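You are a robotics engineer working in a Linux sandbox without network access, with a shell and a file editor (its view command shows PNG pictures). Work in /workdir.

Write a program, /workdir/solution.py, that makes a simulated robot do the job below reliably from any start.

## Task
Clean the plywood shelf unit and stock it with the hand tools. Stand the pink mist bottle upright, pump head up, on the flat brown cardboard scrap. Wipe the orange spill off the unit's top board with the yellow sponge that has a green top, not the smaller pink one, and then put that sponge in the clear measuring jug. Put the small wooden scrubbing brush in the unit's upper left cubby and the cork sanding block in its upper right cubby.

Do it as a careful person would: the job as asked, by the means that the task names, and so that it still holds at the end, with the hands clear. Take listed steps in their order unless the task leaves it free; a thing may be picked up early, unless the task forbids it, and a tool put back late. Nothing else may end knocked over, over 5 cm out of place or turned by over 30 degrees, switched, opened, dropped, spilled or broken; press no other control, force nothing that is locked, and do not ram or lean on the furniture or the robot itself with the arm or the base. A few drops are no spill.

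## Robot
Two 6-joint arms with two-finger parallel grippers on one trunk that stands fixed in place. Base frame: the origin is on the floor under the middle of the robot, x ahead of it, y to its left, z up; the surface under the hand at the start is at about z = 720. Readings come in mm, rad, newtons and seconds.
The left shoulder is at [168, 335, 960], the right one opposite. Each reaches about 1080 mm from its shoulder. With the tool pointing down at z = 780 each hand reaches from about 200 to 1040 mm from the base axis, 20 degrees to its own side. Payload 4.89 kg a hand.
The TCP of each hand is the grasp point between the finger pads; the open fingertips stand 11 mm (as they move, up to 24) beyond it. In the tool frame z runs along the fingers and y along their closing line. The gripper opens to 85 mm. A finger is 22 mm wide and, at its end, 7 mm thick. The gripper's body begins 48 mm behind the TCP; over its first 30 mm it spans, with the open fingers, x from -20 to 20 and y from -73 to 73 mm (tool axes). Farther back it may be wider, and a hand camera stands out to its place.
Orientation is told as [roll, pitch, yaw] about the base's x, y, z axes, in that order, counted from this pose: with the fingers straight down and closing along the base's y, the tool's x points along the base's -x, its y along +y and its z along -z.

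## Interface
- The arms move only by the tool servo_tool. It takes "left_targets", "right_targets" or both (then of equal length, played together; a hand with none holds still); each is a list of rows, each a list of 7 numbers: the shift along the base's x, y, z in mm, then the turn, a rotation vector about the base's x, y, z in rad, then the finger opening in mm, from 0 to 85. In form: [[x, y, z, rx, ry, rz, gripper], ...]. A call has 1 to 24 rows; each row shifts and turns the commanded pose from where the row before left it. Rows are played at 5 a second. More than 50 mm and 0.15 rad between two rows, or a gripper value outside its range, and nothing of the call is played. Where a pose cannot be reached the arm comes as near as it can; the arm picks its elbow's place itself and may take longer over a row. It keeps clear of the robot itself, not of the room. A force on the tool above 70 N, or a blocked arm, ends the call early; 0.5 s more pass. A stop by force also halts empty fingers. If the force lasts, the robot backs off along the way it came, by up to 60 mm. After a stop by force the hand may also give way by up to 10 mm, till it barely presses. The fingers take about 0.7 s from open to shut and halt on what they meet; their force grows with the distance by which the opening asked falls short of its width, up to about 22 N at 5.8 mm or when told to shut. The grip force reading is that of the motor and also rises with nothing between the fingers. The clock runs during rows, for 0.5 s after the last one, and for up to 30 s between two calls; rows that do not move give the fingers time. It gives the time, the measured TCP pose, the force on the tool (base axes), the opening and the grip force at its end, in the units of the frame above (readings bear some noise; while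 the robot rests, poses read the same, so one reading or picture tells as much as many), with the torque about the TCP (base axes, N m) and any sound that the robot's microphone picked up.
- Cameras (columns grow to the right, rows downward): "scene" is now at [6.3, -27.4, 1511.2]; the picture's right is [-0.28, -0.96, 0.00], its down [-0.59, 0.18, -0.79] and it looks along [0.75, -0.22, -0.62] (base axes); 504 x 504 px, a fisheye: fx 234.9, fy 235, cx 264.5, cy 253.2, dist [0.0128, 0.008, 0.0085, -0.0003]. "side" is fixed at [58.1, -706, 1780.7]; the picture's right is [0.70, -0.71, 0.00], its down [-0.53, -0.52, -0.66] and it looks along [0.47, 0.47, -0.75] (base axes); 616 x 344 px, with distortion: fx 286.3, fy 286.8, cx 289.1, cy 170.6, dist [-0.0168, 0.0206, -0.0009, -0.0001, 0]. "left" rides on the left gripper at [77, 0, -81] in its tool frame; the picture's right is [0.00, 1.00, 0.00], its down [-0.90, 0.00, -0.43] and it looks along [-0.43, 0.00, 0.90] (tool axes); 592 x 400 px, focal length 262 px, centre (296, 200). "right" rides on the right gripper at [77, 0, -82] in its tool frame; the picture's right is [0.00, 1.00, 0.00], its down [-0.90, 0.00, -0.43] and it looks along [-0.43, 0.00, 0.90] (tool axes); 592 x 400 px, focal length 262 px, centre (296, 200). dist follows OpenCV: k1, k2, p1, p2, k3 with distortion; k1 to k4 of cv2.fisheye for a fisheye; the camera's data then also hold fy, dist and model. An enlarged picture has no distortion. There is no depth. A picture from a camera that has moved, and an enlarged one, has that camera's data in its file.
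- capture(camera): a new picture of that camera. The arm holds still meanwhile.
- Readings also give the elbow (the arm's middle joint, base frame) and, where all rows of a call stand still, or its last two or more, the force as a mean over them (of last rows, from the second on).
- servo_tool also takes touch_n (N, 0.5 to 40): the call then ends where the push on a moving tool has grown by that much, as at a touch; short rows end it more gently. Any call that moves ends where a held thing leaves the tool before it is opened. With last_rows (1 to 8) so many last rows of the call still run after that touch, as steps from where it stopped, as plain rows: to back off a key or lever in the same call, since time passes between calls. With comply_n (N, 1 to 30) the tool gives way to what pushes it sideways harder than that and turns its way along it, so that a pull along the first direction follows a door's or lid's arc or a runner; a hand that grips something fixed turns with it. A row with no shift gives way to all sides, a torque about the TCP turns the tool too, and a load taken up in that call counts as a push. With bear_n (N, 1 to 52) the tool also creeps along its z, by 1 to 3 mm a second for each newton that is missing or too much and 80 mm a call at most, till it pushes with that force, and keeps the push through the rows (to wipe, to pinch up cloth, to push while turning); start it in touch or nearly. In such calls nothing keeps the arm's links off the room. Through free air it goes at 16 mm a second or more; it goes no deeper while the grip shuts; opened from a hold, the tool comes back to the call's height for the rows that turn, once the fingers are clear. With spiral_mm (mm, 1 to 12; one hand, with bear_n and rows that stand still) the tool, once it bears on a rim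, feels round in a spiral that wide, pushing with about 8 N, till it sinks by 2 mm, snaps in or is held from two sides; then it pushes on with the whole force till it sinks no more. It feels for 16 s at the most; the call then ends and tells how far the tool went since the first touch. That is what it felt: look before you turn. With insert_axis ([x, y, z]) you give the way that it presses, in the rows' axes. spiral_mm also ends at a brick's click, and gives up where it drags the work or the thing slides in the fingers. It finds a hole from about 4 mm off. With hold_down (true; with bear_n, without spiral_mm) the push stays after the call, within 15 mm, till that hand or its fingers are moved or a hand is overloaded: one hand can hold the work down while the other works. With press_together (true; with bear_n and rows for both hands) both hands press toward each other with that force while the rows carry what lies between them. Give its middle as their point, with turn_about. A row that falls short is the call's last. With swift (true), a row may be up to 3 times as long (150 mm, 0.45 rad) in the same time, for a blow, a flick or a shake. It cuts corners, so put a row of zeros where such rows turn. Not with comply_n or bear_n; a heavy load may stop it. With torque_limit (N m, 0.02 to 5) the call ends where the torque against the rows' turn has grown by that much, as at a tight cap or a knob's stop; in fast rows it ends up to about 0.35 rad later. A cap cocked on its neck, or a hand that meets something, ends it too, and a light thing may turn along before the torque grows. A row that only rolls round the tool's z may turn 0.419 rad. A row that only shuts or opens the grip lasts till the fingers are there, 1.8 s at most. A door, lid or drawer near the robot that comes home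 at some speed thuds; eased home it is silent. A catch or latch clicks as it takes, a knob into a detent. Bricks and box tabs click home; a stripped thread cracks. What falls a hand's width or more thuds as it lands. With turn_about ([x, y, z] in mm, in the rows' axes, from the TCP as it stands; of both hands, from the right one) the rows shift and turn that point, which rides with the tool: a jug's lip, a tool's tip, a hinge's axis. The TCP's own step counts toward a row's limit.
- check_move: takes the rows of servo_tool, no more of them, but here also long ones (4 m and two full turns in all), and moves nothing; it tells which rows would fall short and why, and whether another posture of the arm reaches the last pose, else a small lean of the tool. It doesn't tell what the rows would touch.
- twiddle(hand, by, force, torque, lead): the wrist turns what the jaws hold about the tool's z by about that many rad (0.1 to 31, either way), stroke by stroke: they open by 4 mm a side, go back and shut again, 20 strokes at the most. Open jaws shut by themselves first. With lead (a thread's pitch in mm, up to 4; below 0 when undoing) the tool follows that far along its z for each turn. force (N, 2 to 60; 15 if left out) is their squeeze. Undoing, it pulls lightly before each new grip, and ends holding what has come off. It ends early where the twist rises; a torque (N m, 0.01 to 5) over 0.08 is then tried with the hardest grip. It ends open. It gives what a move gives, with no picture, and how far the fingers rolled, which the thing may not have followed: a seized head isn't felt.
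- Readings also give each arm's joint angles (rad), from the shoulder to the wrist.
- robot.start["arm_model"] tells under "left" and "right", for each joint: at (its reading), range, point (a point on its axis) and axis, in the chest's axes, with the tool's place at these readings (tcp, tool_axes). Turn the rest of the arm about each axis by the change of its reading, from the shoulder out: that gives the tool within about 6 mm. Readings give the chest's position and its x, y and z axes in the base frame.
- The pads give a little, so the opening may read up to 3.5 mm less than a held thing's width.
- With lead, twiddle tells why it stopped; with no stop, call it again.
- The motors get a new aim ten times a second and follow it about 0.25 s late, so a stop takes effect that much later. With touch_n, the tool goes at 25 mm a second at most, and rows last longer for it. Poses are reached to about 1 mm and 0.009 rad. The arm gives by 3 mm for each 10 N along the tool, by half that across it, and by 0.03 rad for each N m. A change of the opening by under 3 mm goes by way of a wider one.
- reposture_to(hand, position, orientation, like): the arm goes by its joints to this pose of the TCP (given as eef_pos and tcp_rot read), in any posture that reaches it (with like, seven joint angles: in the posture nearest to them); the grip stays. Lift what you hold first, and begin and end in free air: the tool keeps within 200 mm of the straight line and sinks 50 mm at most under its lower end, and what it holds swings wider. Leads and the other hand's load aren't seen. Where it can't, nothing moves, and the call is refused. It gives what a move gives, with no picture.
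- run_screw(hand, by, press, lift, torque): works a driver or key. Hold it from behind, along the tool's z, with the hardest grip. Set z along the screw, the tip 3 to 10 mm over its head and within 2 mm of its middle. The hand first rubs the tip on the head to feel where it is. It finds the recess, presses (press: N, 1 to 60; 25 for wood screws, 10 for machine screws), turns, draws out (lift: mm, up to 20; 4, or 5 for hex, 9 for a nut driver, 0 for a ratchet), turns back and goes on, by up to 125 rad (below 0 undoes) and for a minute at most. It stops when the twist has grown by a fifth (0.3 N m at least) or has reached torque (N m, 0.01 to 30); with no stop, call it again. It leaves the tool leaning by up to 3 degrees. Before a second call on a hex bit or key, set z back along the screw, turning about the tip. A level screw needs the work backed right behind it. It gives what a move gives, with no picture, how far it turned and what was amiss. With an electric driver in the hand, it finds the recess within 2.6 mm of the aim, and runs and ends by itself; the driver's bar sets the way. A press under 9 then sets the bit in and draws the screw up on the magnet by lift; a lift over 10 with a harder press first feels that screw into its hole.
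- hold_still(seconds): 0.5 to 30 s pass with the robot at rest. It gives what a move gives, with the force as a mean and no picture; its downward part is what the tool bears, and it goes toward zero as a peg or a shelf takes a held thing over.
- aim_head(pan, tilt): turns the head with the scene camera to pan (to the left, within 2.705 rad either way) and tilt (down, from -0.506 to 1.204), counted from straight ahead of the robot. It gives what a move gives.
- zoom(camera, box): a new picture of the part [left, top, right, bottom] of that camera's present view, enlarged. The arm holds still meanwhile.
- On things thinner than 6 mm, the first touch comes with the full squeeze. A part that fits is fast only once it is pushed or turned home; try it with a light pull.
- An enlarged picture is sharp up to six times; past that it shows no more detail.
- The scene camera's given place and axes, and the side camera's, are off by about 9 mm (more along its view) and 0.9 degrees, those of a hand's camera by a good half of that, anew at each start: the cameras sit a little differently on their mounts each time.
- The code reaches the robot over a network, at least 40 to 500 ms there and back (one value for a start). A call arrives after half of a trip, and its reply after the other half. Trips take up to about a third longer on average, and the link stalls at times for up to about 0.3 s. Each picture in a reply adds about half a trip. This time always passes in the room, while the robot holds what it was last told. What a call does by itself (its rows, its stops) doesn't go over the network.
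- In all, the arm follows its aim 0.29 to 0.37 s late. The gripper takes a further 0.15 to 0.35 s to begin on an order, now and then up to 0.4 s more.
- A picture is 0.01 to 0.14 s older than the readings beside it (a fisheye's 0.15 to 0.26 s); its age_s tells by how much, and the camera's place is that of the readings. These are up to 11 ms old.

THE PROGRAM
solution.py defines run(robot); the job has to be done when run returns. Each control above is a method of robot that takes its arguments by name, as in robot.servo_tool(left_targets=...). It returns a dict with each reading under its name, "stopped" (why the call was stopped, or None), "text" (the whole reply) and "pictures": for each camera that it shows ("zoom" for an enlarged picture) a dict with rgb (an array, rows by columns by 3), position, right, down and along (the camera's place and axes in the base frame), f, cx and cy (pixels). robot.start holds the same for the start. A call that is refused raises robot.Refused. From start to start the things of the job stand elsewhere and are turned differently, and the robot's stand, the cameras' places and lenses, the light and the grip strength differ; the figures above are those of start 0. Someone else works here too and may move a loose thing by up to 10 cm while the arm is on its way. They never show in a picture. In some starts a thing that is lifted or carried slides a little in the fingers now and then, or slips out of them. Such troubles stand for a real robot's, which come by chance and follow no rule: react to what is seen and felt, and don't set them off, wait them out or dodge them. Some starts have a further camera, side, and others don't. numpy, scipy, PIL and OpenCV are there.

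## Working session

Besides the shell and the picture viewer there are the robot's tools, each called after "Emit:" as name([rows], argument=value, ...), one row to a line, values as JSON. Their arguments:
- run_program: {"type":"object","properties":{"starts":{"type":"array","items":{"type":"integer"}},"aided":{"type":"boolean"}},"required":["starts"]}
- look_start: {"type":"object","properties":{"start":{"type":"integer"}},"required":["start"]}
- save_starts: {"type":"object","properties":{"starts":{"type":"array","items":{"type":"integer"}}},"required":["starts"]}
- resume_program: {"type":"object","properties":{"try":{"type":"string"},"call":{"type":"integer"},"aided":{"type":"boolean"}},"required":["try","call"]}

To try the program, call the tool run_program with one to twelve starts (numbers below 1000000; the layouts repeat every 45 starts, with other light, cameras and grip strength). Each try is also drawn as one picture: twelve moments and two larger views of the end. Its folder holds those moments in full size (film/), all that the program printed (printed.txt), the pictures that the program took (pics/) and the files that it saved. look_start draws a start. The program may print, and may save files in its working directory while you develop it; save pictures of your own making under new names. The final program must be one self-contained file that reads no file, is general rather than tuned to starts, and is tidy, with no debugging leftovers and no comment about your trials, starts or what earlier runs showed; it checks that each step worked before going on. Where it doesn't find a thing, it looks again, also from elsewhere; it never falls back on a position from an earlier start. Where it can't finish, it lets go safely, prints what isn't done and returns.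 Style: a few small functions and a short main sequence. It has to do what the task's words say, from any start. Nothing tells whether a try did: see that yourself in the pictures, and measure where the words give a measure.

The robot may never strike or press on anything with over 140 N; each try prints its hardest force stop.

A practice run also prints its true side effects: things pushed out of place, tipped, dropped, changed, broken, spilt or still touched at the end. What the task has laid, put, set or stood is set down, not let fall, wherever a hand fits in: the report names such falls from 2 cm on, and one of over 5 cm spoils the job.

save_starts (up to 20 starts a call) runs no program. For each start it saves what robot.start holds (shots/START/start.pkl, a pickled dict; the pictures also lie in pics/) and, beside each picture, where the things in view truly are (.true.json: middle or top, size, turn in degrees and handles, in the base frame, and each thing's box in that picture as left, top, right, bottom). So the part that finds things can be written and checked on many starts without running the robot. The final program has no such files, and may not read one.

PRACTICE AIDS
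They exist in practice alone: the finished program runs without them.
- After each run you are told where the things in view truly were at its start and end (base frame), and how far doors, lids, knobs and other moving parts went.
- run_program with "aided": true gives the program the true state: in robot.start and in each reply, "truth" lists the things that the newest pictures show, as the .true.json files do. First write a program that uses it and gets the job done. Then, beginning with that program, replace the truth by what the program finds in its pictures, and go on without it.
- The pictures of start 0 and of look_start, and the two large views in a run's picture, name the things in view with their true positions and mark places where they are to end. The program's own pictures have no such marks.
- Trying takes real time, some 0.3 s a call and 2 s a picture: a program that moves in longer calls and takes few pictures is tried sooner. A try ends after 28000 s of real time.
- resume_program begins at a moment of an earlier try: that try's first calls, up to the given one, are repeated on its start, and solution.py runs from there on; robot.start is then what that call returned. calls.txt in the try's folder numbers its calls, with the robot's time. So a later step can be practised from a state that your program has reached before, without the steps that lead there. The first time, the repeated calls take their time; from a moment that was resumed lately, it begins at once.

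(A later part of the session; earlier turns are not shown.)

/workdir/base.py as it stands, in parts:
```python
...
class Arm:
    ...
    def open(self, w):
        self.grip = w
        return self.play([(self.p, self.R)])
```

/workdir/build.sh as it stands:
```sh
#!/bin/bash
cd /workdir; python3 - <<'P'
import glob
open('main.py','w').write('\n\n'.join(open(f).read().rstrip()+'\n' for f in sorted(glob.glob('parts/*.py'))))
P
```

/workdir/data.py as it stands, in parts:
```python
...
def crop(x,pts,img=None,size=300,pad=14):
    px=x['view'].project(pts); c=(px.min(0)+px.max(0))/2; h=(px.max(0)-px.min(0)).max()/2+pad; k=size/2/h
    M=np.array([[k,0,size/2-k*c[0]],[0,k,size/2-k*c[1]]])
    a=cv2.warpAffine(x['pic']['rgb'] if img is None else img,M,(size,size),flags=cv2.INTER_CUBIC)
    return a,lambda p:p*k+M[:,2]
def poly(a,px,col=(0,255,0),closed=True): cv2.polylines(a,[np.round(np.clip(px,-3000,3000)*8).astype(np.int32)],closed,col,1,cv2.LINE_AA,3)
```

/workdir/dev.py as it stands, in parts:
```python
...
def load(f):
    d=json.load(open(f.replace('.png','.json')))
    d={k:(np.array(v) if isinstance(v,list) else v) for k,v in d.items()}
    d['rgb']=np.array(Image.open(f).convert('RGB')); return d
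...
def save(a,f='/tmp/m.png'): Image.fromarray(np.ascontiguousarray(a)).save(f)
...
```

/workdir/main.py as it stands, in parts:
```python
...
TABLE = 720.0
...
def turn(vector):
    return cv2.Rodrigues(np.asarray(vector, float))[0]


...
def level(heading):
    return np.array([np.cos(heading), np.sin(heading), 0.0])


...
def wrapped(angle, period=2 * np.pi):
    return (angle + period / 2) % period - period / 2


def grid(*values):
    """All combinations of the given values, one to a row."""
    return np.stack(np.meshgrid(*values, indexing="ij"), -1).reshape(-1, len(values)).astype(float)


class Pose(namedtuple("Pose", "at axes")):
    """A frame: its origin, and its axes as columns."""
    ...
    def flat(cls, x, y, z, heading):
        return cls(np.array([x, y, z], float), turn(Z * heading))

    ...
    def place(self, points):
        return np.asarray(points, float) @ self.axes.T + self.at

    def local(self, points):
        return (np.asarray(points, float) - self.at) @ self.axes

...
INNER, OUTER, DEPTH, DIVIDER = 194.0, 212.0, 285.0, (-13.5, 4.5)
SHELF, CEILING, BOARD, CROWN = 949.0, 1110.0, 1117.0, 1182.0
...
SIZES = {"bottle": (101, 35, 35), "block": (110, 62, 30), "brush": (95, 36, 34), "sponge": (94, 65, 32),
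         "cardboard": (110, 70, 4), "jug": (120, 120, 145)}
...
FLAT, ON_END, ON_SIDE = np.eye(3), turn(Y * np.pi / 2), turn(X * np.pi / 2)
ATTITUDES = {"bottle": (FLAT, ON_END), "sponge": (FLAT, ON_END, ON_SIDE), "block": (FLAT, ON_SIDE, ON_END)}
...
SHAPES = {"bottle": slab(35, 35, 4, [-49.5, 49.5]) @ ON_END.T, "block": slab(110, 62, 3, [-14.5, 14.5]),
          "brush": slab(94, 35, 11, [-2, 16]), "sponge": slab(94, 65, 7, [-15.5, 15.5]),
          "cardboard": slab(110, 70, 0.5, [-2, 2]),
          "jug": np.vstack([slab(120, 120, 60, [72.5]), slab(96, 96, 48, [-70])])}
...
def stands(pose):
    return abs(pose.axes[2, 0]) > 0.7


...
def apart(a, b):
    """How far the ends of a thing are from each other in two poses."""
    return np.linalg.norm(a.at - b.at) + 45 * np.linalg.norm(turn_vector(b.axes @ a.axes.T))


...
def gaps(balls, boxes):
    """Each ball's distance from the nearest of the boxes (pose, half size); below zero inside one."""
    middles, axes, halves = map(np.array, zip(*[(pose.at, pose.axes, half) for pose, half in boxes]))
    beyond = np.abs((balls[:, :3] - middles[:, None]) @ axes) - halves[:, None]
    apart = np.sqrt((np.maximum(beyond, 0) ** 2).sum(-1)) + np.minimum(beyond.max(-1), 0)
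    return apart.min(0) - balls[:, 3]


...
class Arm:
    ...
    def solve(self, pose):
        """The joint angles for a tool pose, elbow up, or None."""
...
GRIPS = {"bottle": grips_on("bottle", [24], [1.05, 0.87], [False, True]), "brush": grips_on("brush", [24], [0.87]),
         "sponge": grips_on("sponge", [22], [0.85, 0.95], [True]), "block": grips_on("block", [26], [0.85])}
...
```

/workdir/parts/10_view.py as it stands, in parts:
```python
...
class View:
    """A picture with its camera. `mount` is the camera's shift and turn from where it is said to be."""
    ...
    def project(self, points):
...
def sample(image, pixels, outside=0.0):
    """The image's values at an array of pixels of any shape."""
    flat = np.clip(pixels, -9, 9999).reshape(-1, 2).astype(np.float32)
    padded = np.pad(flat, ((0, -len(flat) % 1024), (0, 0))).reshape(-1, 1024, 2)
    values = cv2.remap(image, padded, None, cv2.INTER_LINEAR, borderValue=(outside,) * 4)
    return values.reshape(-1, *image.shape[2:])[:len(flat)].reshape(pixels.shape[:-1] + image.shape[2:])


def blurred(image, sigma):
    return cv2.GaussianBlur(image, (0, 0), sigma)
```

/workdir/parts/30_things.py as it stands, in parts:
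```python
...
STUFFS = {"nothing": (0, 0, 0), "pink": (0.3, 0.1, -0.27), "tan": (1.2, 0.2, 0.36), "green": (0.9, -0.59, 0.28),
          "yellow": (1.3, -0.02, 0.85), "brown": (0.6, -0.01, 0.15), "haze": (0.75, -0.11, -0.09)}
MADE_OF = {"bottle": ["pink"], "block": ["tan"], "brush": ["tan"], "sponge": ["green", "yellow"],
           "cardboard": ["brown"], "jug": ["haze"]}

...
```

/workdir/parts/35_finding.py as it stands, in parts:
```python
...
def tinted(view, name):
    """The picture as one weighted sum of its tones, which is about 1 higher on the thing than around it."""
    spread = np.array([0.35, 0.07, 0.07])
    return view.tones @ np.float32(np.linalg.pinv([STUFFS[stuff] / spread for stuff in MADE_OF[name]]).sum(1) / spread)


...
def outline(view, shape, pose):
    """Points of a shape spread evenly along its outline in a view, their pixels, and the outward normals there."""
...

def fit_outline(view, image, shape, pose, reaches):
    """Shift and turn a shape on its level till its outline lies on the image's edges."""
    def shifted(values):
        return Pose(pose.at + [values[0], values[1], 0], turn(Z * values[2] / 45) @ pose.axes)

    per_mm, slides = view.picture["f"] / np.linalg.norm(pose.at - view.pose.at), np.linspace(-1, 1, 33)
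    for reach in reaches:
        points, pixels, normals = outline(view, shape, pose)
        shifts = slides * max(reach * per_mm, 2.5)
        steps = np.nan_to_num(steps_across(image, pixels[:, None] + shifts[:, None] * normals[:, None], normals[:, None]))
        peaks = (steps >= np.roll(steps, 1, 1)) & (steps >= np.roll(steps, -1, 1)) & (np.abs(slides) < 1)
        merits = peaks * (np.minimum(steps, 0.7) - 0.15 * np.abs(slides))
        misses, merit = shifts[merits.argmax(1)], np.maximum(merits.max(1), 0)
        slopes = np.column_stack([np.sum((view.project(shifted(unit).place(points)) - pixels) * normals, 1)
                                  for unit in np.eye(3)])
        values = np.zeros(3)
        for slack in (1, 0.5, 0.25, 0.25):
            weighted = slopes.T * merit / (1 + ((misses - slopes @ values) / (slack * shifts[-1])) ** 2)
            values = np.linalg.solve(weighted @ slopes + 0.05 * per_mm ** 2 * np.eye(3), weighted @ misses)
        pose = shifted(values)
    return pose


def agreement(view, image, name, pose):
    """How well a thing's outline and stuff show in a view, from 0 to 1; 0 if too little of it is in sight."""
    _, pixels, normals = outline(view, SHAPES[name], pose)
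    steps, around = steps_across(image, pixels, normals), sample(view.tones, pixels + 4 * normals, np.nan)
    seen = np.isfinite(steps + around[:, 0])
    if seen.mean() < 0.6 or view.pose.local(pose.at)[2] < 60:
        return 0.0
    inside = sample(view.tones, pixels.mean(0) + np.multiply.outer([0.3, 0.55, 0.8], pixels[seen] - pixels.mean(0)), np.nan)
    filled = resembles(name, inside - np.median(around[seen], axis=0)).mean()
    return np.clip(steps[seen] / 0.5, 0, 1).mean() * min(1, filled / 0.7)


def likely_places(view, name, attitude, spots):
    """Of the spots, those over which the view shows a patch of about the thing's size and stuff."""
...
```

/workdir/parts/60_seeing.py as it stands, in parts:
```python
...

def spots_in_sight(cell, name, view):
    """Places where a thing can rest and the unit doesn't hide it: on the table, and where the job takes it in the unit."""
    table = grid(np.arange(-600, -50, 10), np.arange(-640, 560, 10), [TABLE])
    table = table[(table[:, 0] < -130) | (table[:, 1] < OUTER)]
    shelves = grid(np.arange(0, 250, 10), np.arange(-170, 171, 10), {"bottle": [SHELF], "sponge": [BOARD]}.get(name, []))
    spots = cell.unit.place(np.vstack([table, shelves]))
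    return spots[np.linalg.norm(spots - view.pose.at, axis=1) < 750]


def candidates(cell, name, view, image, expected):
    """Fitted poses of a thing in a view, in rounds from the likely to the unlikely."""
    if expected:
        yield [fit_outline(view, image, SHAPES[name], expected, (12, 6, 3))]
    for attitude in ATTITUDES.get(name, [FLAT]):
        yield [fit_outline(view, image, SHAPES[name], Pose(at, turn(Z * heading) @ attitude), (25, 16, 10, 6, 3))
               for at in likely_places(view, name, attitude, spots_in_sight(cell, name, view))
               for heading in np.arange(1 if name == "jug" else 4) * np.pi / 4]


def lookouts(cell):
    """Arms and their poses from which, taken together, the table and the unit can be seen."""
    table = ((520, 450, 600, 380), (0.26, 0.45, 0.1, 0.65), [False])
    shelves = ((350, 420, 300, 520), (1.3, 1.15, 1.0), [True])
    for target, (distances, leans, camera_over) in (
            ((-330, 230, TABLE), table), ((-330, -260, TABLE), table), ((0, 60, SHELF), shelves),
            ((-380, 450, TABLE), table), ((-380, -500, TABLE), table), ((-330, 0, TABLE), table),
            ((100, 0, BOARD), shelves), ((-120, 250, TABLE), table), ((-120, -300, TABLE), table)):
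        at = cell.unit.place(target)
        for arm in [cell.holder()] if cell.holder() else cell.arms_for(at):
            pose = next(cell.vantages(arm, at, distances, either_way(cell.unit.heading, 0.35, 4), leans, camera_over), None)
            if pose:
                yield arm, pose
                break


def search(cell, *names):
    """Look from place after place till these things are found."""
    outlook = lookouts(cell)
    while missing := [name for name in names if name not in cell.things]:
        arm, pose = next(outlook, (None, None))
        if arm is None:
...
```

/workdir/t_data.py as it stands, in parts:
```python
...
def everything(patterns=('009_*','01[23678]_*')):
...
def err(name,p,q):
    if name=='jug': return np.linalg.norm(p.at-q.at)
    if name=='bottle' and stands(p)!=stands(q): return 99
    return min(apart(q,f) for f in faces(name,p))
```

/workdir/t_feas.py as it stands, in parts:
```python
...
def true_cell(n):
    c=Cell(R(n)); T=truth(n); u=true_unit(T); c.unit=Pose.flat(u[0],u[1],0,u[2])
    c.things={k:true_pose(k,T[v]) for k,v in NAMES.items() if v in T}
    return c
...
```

View /tmp/m.png

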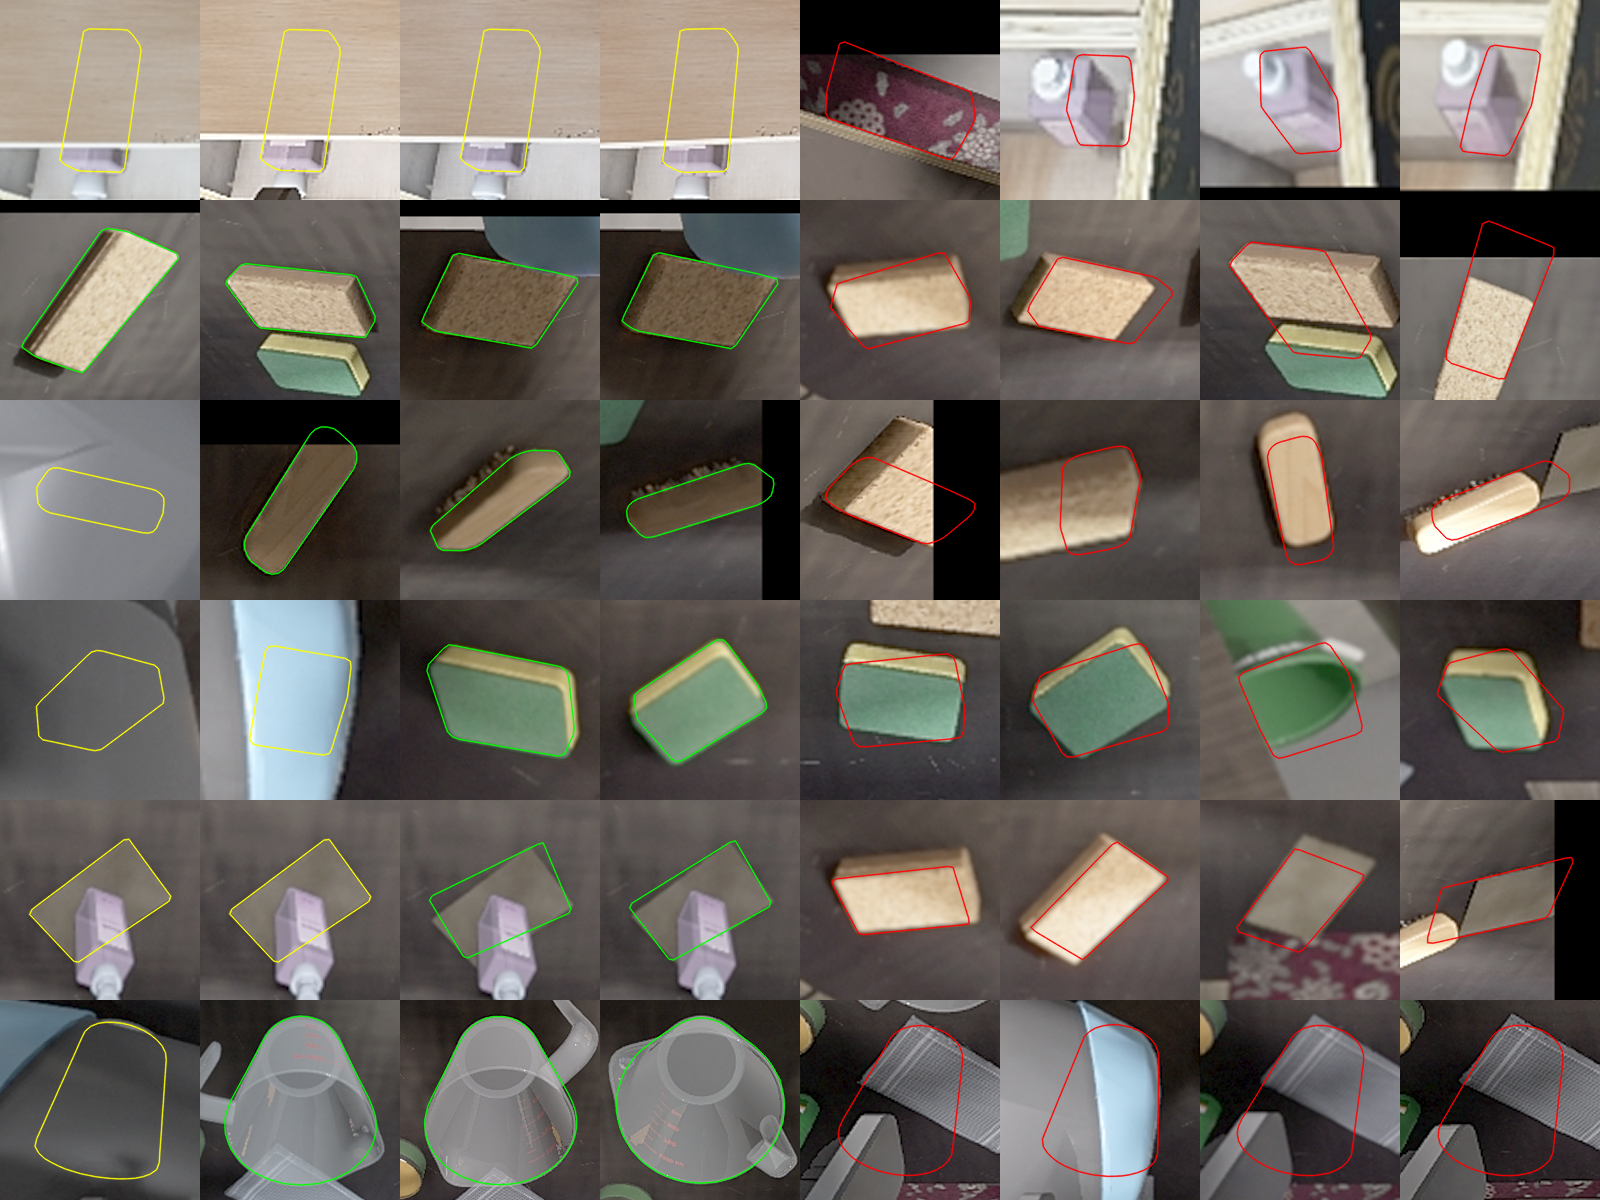

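```bash
cd /workdir && python - <<'E'
p='parts/35_finding.py'; s=open(p).read()
s=s.replace('''def fit_outline(view, image, shape, pose, reaches):
    """Shift and turn a shape on its level till its outline lies on the image's edges."""
''','''def fit_outline(view, image, shape, pose, reaches, trust=0.0):
    """Shift and turn a shape on its level till its outline lies on the image's edges; `trust` holds it back."""
''')
s=s.replace('''np.linspace(-1, 1, 33)
    for reach''','''np.linspace(-1, 1, 33)
    moved = np.zeros(3)
    for reach''')
s=s.replace('''            values = np.linalg.solve(weighted @ slopes + 0.05 * per_mm ** 2 * np.eye(3), weighted @ misses)
        pose = shifted(values)
''','''            values = np.linalg.solve(weighted @ slopes + (0.05 * per_mm ** 2 + trust) * np.eye(3),
                                     weighted @ misses - trust * moved)
        pose, moved = shifted(values), moved + values
''')
s=s.replace('''from 0 to 1; 0 if too little of it is in sight."""''','''from 0 to 1; what is out of sight counts against it."""''')
s=s.replace('''    if seen.mean() < 0.6 or view''','''    if seen.mean() < 0.4 or view''')
s=s.replace('''.mean() * min(1, filled / 0.7)''','''.mean() * min(1, filled / 0.7) * min(1, seen.mean() + 0.1)''')
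open(p,'w').write(s)
p='parts/60_seeing.py'; s=open(p).read()
a=s.index('def spots_in_sight'); b=s.index('def lookouts')
s=s[:a]+'''def spots_in_sight(cell, name, view):
    """Places where a thing can rest and the view shows it well: on the table, and where the job takes it in the unit."""
    eye = cell.unit.local(view.pose.at)
    table = grid(np.arange(-600, -50, 10), np.arange(-640, 560, 10), [TABLE])
    table = table[(table[:, 0] < -130) | (table[:, 1] < OUTER)]
    shelves = grid(np.arange(0, 250, 10), np.arange(-170, 171, 10), [BOARD if name == "sponge" else SHELF])
    front = eye + (shelves - eye) * eye[0] / (eye[0] - shelves[:, :1] - 1e-6)
    shelves = shelves[(np.abs(front[:, 1]) < INNER) & ((front[:, 2] < CEILING) | (name == "sponge"))]
    spots = np.vstack([table, shelves] if name in GRIPS else [table])
    far = np.linalg.norm(spots - eye, axis=1)
    return cell.unit.place(spots[(far < 720) & (eye[2] - spots[:, 2] > 0.35 * far)])


def candidates(cell, name, view, image, expected):
    """Rounds of fitted poses of a thing in a view, from the likely to the unlikely, and the agreement that each needs."""
    if expected:
        yield [fit_outline(view, image, SHAPES[name], expected, (12, 6, 3), trust=0.5)], 0.6
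    for attitude in ATTITUDES.get(name, [FLAT]):
        yield [fit_outline(view, image, SHAPES[name], Pose(at, turn(Z * heading) @ attitude), (25, 16, 10, 6, 3))
               for at in likely_places(view, name, attitude, spots_in_sight(cell, name, view))
               if all(np.linalg.norm(at - pose.at) > 40 for other, pose in cell.things.items() if other != name)
               for heading in np.arange(1 if name == "jug" else 4) * np.pi / 4], 0.65 if name == "jug" else 0.8


def pointed(view, name, pose):
    """The pose turned so that the bottle's white head, or the jug's handle, is where the view shows it."""
    if name == "bottle" and not stands(pose):
        part, turns = grid([-58, -65, -72], [-5, 0, 5], [0]), [0, np.pi]
    elif name == "jug":
        part, turns = grid([78, 86, 94], [-4, 4], [50]), np.arange(36) * np.pi / 18
    else:
        return pose
    poses, image = [Pose(pose.at, turn(Z * angle) @ pose.axes) for angle in turns], tinted(view, "jug")
    return max(poses, key=lambda pose: np.nan_to_num(sample(image, view.project(pose.place(part)), np.nan)).mean())


def locate(cell, name, view, expected=None):
    """A thing's pose as a view shows it, or None."""
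    image = tinted(view, name)
    for poses, needed in candidates(cell, name, view, image, expected):
        scores = [agreement(view, image, name, pose) for pose in poses]
        if poses and max(scores) > needed:
            found = poses[np.argmax(scores)]
            return found if expected and apart(expected, found) < 25 else pointed(view, name, found)
    return None


'''+s[b:]
open(p,'w').write(s)
E
./build.sh
cat > t_loc.py <<'E'
from t_data import *
import collections, sys
E=everything(); rng=np.random.default_rng(0)
def kind(x,name,q):
    if x['survey']: return 'survey'
    d=np.linalg.norm(x['tool'].at-q.at); over=x['tool'].axes[2,0]>-.3
    return ('hover' if d>135 else 'near' if d>(70 if name!='bottle' else 75) else 'grasp')+('O' if over else 'U')+('S' if q.at[2]>900 else '')+('H' if x['held'] else '')
if 'survey' in sys.argv:
  for name in SIZES:
    es=[];bad=[];miss=[];hd=[]
    for x in E:
        if not x['survey']: continue
        c=x['cell']; q=x['poses'].get(name); c.things={k:p for k,p in x['poses'].items() if k in('block','brush') and name=='cardboard'}
        p=locate(c,name,x['view'])
        if p is None:
            if q and np.linalg.norm(q.at-x['view'].pose.at)<680 and np.isfinite(sample(x['view'].tones,outline(x['view'],SHAPES[name],q)[1],np.nan)).mean()>.95: miss.append(x['id'])
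        elif q is None or err(name,p,q)>8: bad.append('%s e%.0f'%(x['id'],err(name,p,q) if q else 999))
        else: es.append(err(name,p,q)); hd.append(abs(wrapped(p.heading-q.heading)))
    print(name,len(es),np.percentile(es,[50,90,100]).round(1),'bad',bad,'miss',miss[:12], np.degrees(sorted(hd)[-8:]).round() if name=='jug' else '')
if 'close' in sys.argv:
  S=collections.defaultdict(list)
  for x in E:
    if x['survey']: continue
    name=x['asked'][0][0]; q=x['poses'].get(name); c=x['cell']; v=x['view']
    if q is None: continue
    im=tinted(v,name); row=[]
    for off in (3,15,30,60):
        e=Pose(q.at+off*level(rng.uniform(0,7)),turn(Z*rng.choice([-1,1])*off/100)@q.axes)
        p=fit_outline(v,im,SHAPES[name],e,(12,6,3),.5); row+=[agreement(v,im,name,p),err(name,p,q)]
    S[name,kind(x,name,q)].append(row)
  for k in sorted(S):
    a=np.array(S[k]); print('%-9s %-8s n=%2d'%(*k,len(a)),'score',np.percentile(a[:,0],[0,25,50]).round(2),'err',np.percentile(a[:,1],[50,100]).round(1),' moved: best wrong score',[a[a[:,i+1]>10,i].max(initial=0).round(2).item() for i in (2,4,6)])
E
OMP_NUM_THREADS=1 python -W ignore t_loc.py survey & OMP_NUM_THREADS=1 python -W ignore t_loc.py close > /tmp/close.txt; wait; cat /tmp/close.txt
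```

```text
bottle 12 [4.2 7.6 7.7] bad ['009/0:4 e8', '016/0:24 e9'] miss ['018/47:1', '018/53:1', '018/54:1', '018/55:1', '018/57:1', '018/58:1', '018/60:1'] 
block 75 [1.6 2.9 3.6] bad [] miss [] 
brush 72 [1.5 2.6 5.3] bad [] miss ['013/16:3'] 
sponge 61 [1.7 3.9 7.6] bad [] miss ['012/3:5'] 
cardboard 53 [1.4 2.5 4.5] bad ['013/7:4 e505'] miss ['016/0:12', '016/0:16', '016/0:20', '016/0:24', '016/0:28'] 
jug 33 [2.  5.  5.9] bad [] miss [] [ 95.  96. 105. 113. 135. 146. 161. 175.]bash:  3654 Killed                     OMP_NUM_THREADS=1 python -W ignore t_loc.py close > /tmp/close.txt
```

```bash
cd /workdir && python - <<'E'
p='parts/30_things.py'; s=open(p).read()
s=s.replace('''"haze": (0.75, -0.11, -0.09)}''','''"haze": (0.75, -0.11, -0.09),
          "sunlit tan": (2.3, 0.05, 0.22)}''')
s=s.replace('''"block": ["tan"], "brush": ["tan"], "sponge": ["green", "yellow"],
           "cardboard"''','''"block": ["tan", "sunlit tan"], "brush": ["tan", "sunlit tan"],
           "sponge": ["green", "yellow"], "cardboard"''')
open(p,'w').write(s)
p='parts/60_seeing.py'; s=open(p).read()
s=s.replace('''               if all(np.linalg.norm(at - pose.at) > 40 for other, pose in cell.things.items() if other != name)
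''','')
open(p,'w').write(s)
E
./build.sh; export OMP_NUM_THREADS=1; python -W ignore t_loc.py survey close | cut -c1-200
cat > /tmp/a.py <<'E'
import sys; sys.path.insert(0,'/workdir')
from t_data import *
from dev import save
T=[]
for x in everything(['018_*']):
    if x['tag']!='cubbyL': continue
    q=x['poses']['bottle']; p=locate(x['cell'],'bottle',x['view']); print(q.local(p.at).round(1),round(np.degrees(wrapped(p.heading-q.heading)),1),x['unit'].local(p.at).round(1))
    a,f=crop(x,p.place(SHAPES['bottle']),size=400,pad=40); poly(a,f(outline(x['view'],SHAPES['bottle'],p)[1])); T.append(a)
save(np.hstack(T[:4]))
E
python -W ignore /tmp/a.py
```

```text
bottle 12 [4.2 7.6 7.7] bad ['009/0:4 e8', '016/0:24 e9'] miss ['018/47:1', '018/53:1', '018/54:1', '018/55:1', '018/57:1', '018/58:1', '018/60:1'] 
block 73 [1.7 3.  3.9] bad ['018/47:4 e92'] miss [] 
brush 73 [1.4 2.6 5.5] bad [] miss ['013/16:3'] 
sponge 61 [1.7 3.9 7.6] bad [] miss ['012/3:5'] 
cardboard 53 [1.4 2.5 4.5] bad [] miss ['016/0:12', '016/0:16', '016/0:20', '016/0:24', '016/0:28'] 
jug 33 [2.  5.  5.9] bad [] miss [] [ 95.  96. 105. 113. 135. 146. 161. 175.]
block     graspO   n= 2 score [0.57 0.66 0.76] err [1.8 2.3]  moved: best wrong score [0.0, 0.08, 0.04]
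block     graspU   n= 4 score [0.   0.   0.01] err [3.8 5.9]  moved: best wrong score [0.26, 0.0, 0.07]
block     hoverO   n= 1 score [0.97 0.97 0.97] err [2. 2.]  moved: best wrong score [0.56, 0.18, 0.01]
block     hoverU   n= 5 score [0.74 0.8  0.9 ] err [2.1 2.5]  moved: best wrong score [0.78, 0.17, 0.09]
block     hoverUS  n= 4 score [0.9  0.9  0.91] err [4.5 4.6]  moved: best wrong score [0.91, 0.35, 0.11]
block     nearU    n= 5 score [0.   0.44 0.55] err [2.6 4.4]  moved: best wrong score [0.46, 0.09, 0.04]
bottle    graspUS  n=14 score [0.14 0.17 0.21] err [2.1 4.5]  moved: best wrong score [0.32, 0.09, 0.07]
bottle    hoverO   n= 7 score [0.87 0.89 0.9 ] err [1.4 2.3]  moved: best wrong score [0.45, 0.23, 0.0]
bottle    hoverUS  n=14 score [0.52 0.57 0.67] err [2.1 4.8]  moved: best wrong score [0.71, 0.32, 0.14]
bottle    nearUS   n=14 score [0.42 0.51 0.52] err [2.3 5.4]  moved: best wrong score [0.5, 0.34, 0.41]
brush     graspO   n= 4 score [0.   0.68 0.93] err [1.7 5. ]  moved: best wrong score [0.41, 0.33, 0.06]
brush     graspU   n= 9 score [0.02 0.3  0.34] err [3.5 5.5]  moved: best wrong score [0.45, 0.25, 0.07]
brush     hoverO   n= 7 score [0.   0.26 0.96] err [1.5 3.4]  moved: best wrong score [0.4, 0.2, 0.15]
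brush     hoverU   n=12 score [0.04 0.86 0.95] err [1.7 3.8]  moved: best wrong score [0.7, 0.06, 0.06]
brush     hoverUS  n= 5 score [0.95 0.97 0.98] err [2.8 4.9]  moved: best wrong score [0.67, 0.45, 0.19]
brush     nearO    n= 5 score [0.   0.01 0.03] err [1.6 6.6]  moved: best wrong score [0.57, 0.02, 0.03]
brush     nearU    n=12 score [0.02 0.33 0.36] err [3.6 4.8]  moved: best wrong score [0.82, 0.32, 0.32]
cardboard hoverOH  n= 7 score [0.88 0.96 0.99] err [0.9 1.4]  moved: best wrong score [0.53, 0.25, 0.14]
jug       hoverOH  n= 1 score [0.41 0.41 0.41] err [1.5 1.5]  moved: best wrong score [0.0, 0.0, 0.0]
jug       hoverUH  n= 5 score [0. 0. 0.] err [1.7 2.5]  moved: best wrong score [0.03, 0.01, 0.0]
sponge    graspO   n=11 score [0.67 0.86 0.93] err [1.3 1.8]  moved: best wrong score [0.39, 0.42, 0.05]
sponge    hoverO   n=10 score [0.97 0.99 0.99] err [1.7 2.5]  moved: best wrong score [0.5, 0.21, 0.12]
sponge    hoverU   n= 1 score [1. 1. 1.] err [2.1 2.1]  moved: best wrong score [0.34, 0.06, 0.08]
sponge    nearO    n=11 score [0.95 0.97 1.  ] err [1.3 2. ]  moved: best wrong score [0.64, 0.21, 0.05]
[-2.3 -0.4  0.5] 0.8 [ 68.5 142.9 966.5]
[-2.7 -0.2  0.5] 0.7 [ 68.1 142.6 966.5]
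[-2.8  0.2  0.5] 1.2 [ 69.7 142.8 966.5]
[-3.3  0.1  0.5] 0.6 [ 70.2 142.7 966.5]
[-4.   0.6  0.5] 1.1 [ 67.7 143.6 966.5]
[-3.5  0.6  0.5] 0.8 [ 69.8 143.2 966.5]
[-3.5  0.1  0.5] 0.8 [ 69.7 141.6 966.5]
[-3.  -0.7  0.5] 0.5 [ 68.8 142.7 966.5]
```

View /tmp/m.png

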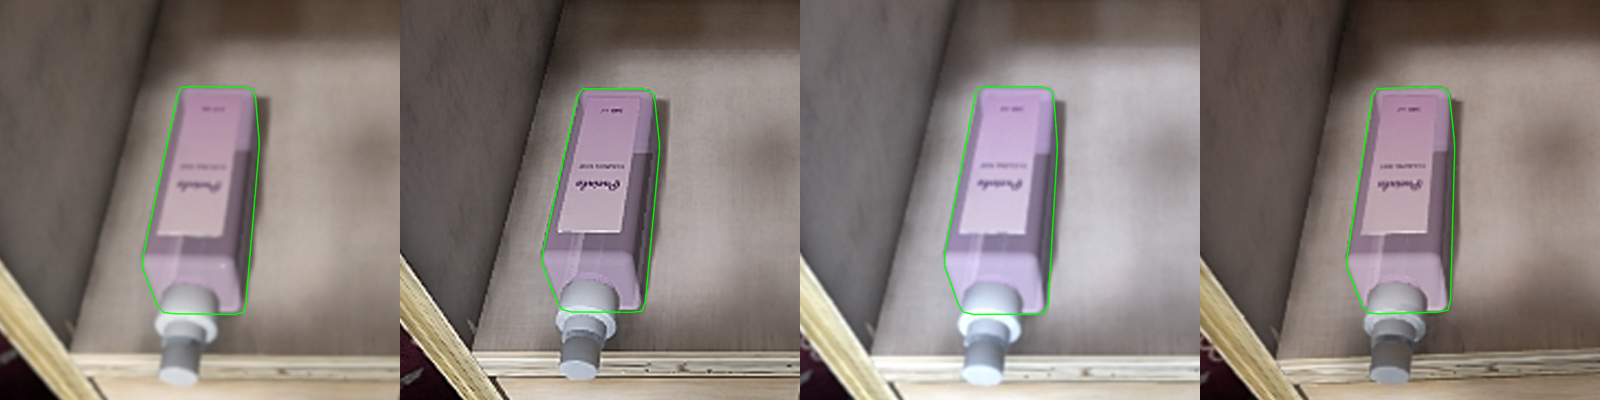

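```bash
cd /workdir
ls runs/015_start0 runs/015_start0/pics | head -50 | tr '\n' ' '; cat > /tmp/a.py <<'E'
import sys; sys.path.insert(0,'/workdir')
from t_data import *
from dev import save
T=[]
u,v=np.arange(6,272,2),np.arange(-186,187,2)
for x in everything(['018_*']):
    if x['tag']!='board': continue
    P=x['unit'].place(grid(u,v,[BOARD])).reshape(len(u),len(v),3)[::-1,::-1]
    t=sample(x['view'].tones,x['view'].project(P),np.nan)
    s=t[...,1]+t[...,2]; s=blurred(np.nan_to_num(s-np.nanmedian(s)),1)
    g=t[...,2]; g=blurred(np.nan_to_num(g-np.nanmedian(g)),1)
    m=np.zeros(g.shape,bool); m[(u[::-1]>20)&(u[::-1]<92)]=1; m&=(abs(v)<42)[None]
    print(x['id'],'g-b spill %.2f rest max %.2f | r-b spill %.2f rest max %.2f'%(np.percentile(g[m],80),g[~m].max(),np.percentile(s[m],80),s[~m].max()))
    T.append(np.vstack([sample(x['view'].rgb,x['view'].project(P)),np.repeat(np.clip(100+g*400,0,255)[...,None],3,2)]).astype(np.uint8))
save(np.hstack(T))
E
python -W ignore /tmp/a.py
```

```text
runs/015_start0: calls.txt film film.png pics printed.txt solution.py  runs/015_start0/pics: 042_right.json 042_right.png 044_right.json 044_right.png 047_right.json 047_right.png 049_right.json 049_right.png 052_right.json 052_right.png 054_right.json 054_right.png 065_right.json 065_right.png 069_right.json 069_right.png 070_scene.json 070_scene.png 072_right.json 072_right.png 074_right.json 074_right.png 077_right.json 077_right.png 079_right.json 079_right.png 018/47:1 g-b spill 0.27 rest max 0.28 | r-b spill 0.45 rest max 0.45
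018/53:1 g-b spill 0.27 rest max 0.28 | r-b spill 0.46 rest max 0.46
018/54:1 g-b spill 0.27 rest max 0.29 | r-b spill 0.44 rest max 0.46
018/55:1 g-b spill 0.27 rest max 0.29 | r-b spill 0.44 rest max 0.46
018/57:1 g-b spill 0.29 rest max 0.28 | r-b spill 0.47 rest max 0.46
018/58:1 g-b spill 0.28 rest max 0.29 | r-b spill 0.46 rest max 0.47
018/59:1 g-b spill 0.28 rest max 0.28 | r-b spill 0.45 rest max 0.46
018/60:1 g-b spill 0.28 rest max 0.29 | r-b spill 0.46 rest max 0.47
```

View /tmp/m.png

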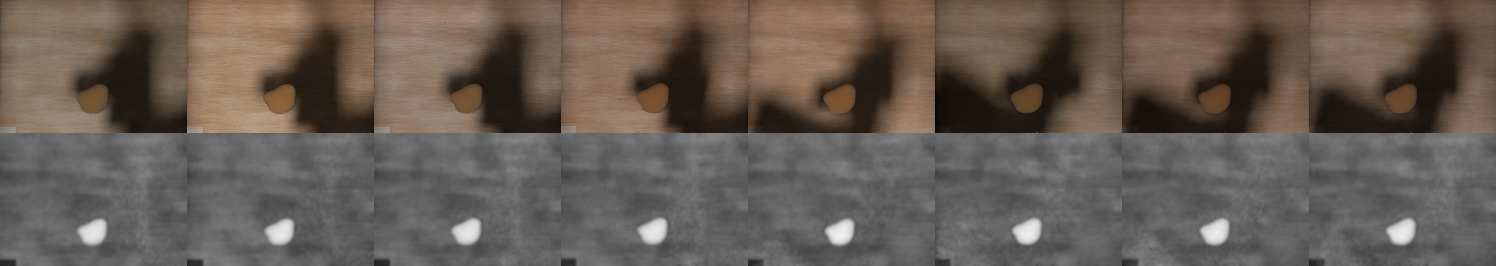

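```bash
cd /workdir && cat > /tmp/a.py <<'E'
import sys; sys.path.insert(0,'/workdir')
from t_data import *
from dev import save, load
T=[]
u,v=np.arange(8,272,2),np.arange(-180,181,2)
def go(id,view,unit):
    P=unit.place(grid(u,v,[BOARD])).reshape(len(u),len(v),3)[::-1,::-1]
    t=sample(view.tones,view.project(P),np.nan)
    g=t[...,2]; g=blurred(np.nan_to_num(g-np.nanmedian(g)),2)
    m=np.zeros(g.shape,bool); m[(u[::-1]>30)&(u[::-1]<115)]=1; m&=(abs(v)<45)[None]
    k=np.argwhere((g>.14)&m)
    print(id,'spill max %.2f rest max %.2f'%(g[m].max(),g[~m].max()), len(k) and (u[::-1][k[:,0]].min(),u[::-1][k[:,0]].max(),v[::-1][k[:,1]].min(),v[::-1][k[:,1]].max()))
    T.append(np.vstack([sample(view.rgb,view.project(P)),np.repeat(np.clip(100+g*400,0,255)[...,None],3,2)]).astype(np.uint8))
for x in everything(['018_start5[3478]']):
    if x['tag']=='board': go(x['id'],x['view'],x['unit'])
for f in sorted(glob.glob('runs/015_start0/pics/0[45]*_right.png')): go(f[-14:],View(load(f),np.zeros(6)),Pose.flat(850,-13,0,0))
save(np.hstack(T))
E
python -W ignore /tmp/a.py | sed 's/np.int64//g'
```

```text
018/53:1 spill max 0.33 rest max 0.06 ((50), (96), (-24), (28))
018/54:1 spill max 0.32 rest max 0.08 ((50), (98), (-24), (28))
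018/57:1 spill max 0.35 rest max 0.07 ((48), (98), (-22), (30))
018/58:1 spill max 0.34 rest max 0.06 ((50), (98), (-24), (30))
/042_right.png spill max 0.45 rest max 0.27 ((42), (102), (0), (44))
/044_right.png spill max 0.17 rest max 0.23 ((66), (74), (-44), (-42))
/047_right.png spill max 0.35 rest max 0.22 ((52), (100), (2), (44))
/049_right.png spill max 0.12 rest max 0.23 0
/052_right.png spill max 0.22 rest max 0.19 ((60), (84), (24), (44))
/054_right.png spill max 0.12 rest max 0.24 0
```

View /tmp/m.png

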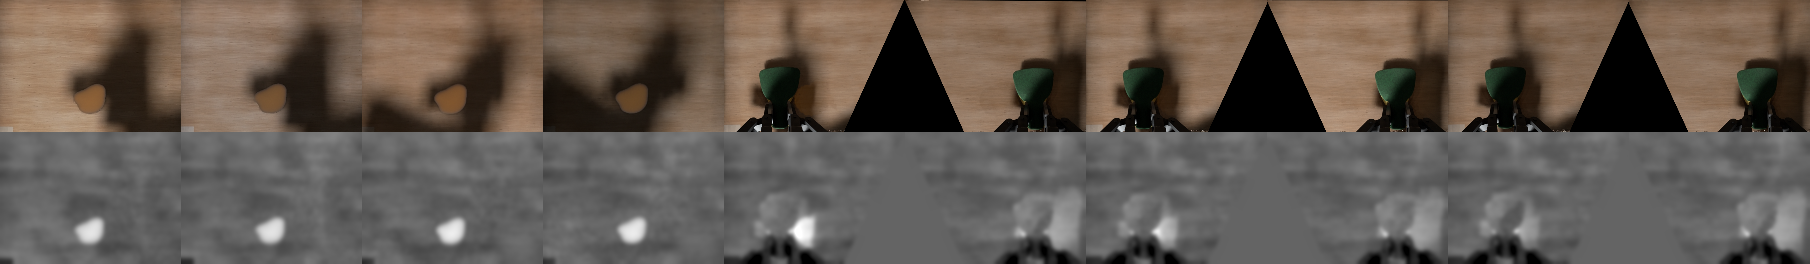

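```bash
cd /workdir && cat > /tmp/a.py <<'E'
import sys; sys.path.insert(0,'/workdir')
from t_data import *
g=[]
for n in range(30):
    c=true_cell(n); j=c.things['jug']
    g.append(min(gaps(np.array([[*j.at[:2],735,0]]),[(p,np.array(SIZES[k])/2)])[0] for k,p in c.things.items() if k!='jug'))
print(np.sort(g).round())
E=[x for x in everything() if x['survey']]
F=[(x,locate(x['cell'],'jug',x['view'])) for x in E]; F=[(x,p) for x,p in F if p]
for part in ([(72,0,48),(82,0,48),(92,0,42),(95,0,25),(95,0,5),(95,0,-15)],[(72,0,48),(80,0,48),(88,0,45),(92,0,35),(92,0,15)],[(70,0,40),(80,0,40),(90,0,40),(92,0,20),(92,0,0),(92,0,-20)]):
  for s1,s2 in ((2,7),(3,10),(4,14)):
    out=[]
    for x,p in F:
        v=x['view']; k=262/np.linalg.norm(p.at+Z*40-v.pose.at); im=np.nan_to_num(np.minimum(tinted(v,'jug'),99),nan=0); im=blurred(im,s1*k)-blurred(im,s2*k)
        H=np.arange(72)*np.pi/36
        s=[np.clip(sample(im,v.project(Pose.flat(*p.at,h).place(part))),-.1,.2).mean() for h in H]
        out.append(abs(np.degrees(wrapped(H[np.argmax(s)]-x['poses']['jug'].heading))))
    print(s1,s2,np.sort(out)[-10:].round())
E
python -W ignore /tmp/a.py
```

```text
[ 86. 118. 125. 128. 130. 135. 157. 166. 167. 172. 173. 181. 207. 217.
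 220. 233. 244. 258. 267. 286. 290. 304. 308. 317. 318. 320. 326. 339.
 350. 376.]
2 7 [  7.   7.  13.  14.  15.  29.  77.  79.  86. 178.]
3 10 [  7.   9.  12.  13.  24.  77.  79.  86.  99. 166.]
4 14 [ 24.  26.  64.  72.  74.  86.  99. 157. 157. 161.]
2 7 [ 59.  61.  77.  79.  86. 104. 139. 167. 169. 178.]
3 10 [ 59.  61.  77.  79.  86. 104. 166. 174. 177. 177.]
4 14 [ 77.  79.  86. 146. 151. 157. 157. 160. 167. 167.]
2 7 [ 12.  12.  14.  29.  59.  59.  77.  79.  86. 123.]
3 10 [ 15.  29.  37.  59.  59.  77.  79.  86. 104. 154.]
4 14 [ 32.  61.  64.  64.  74.  77.  86. 104. 126. 166.]
```

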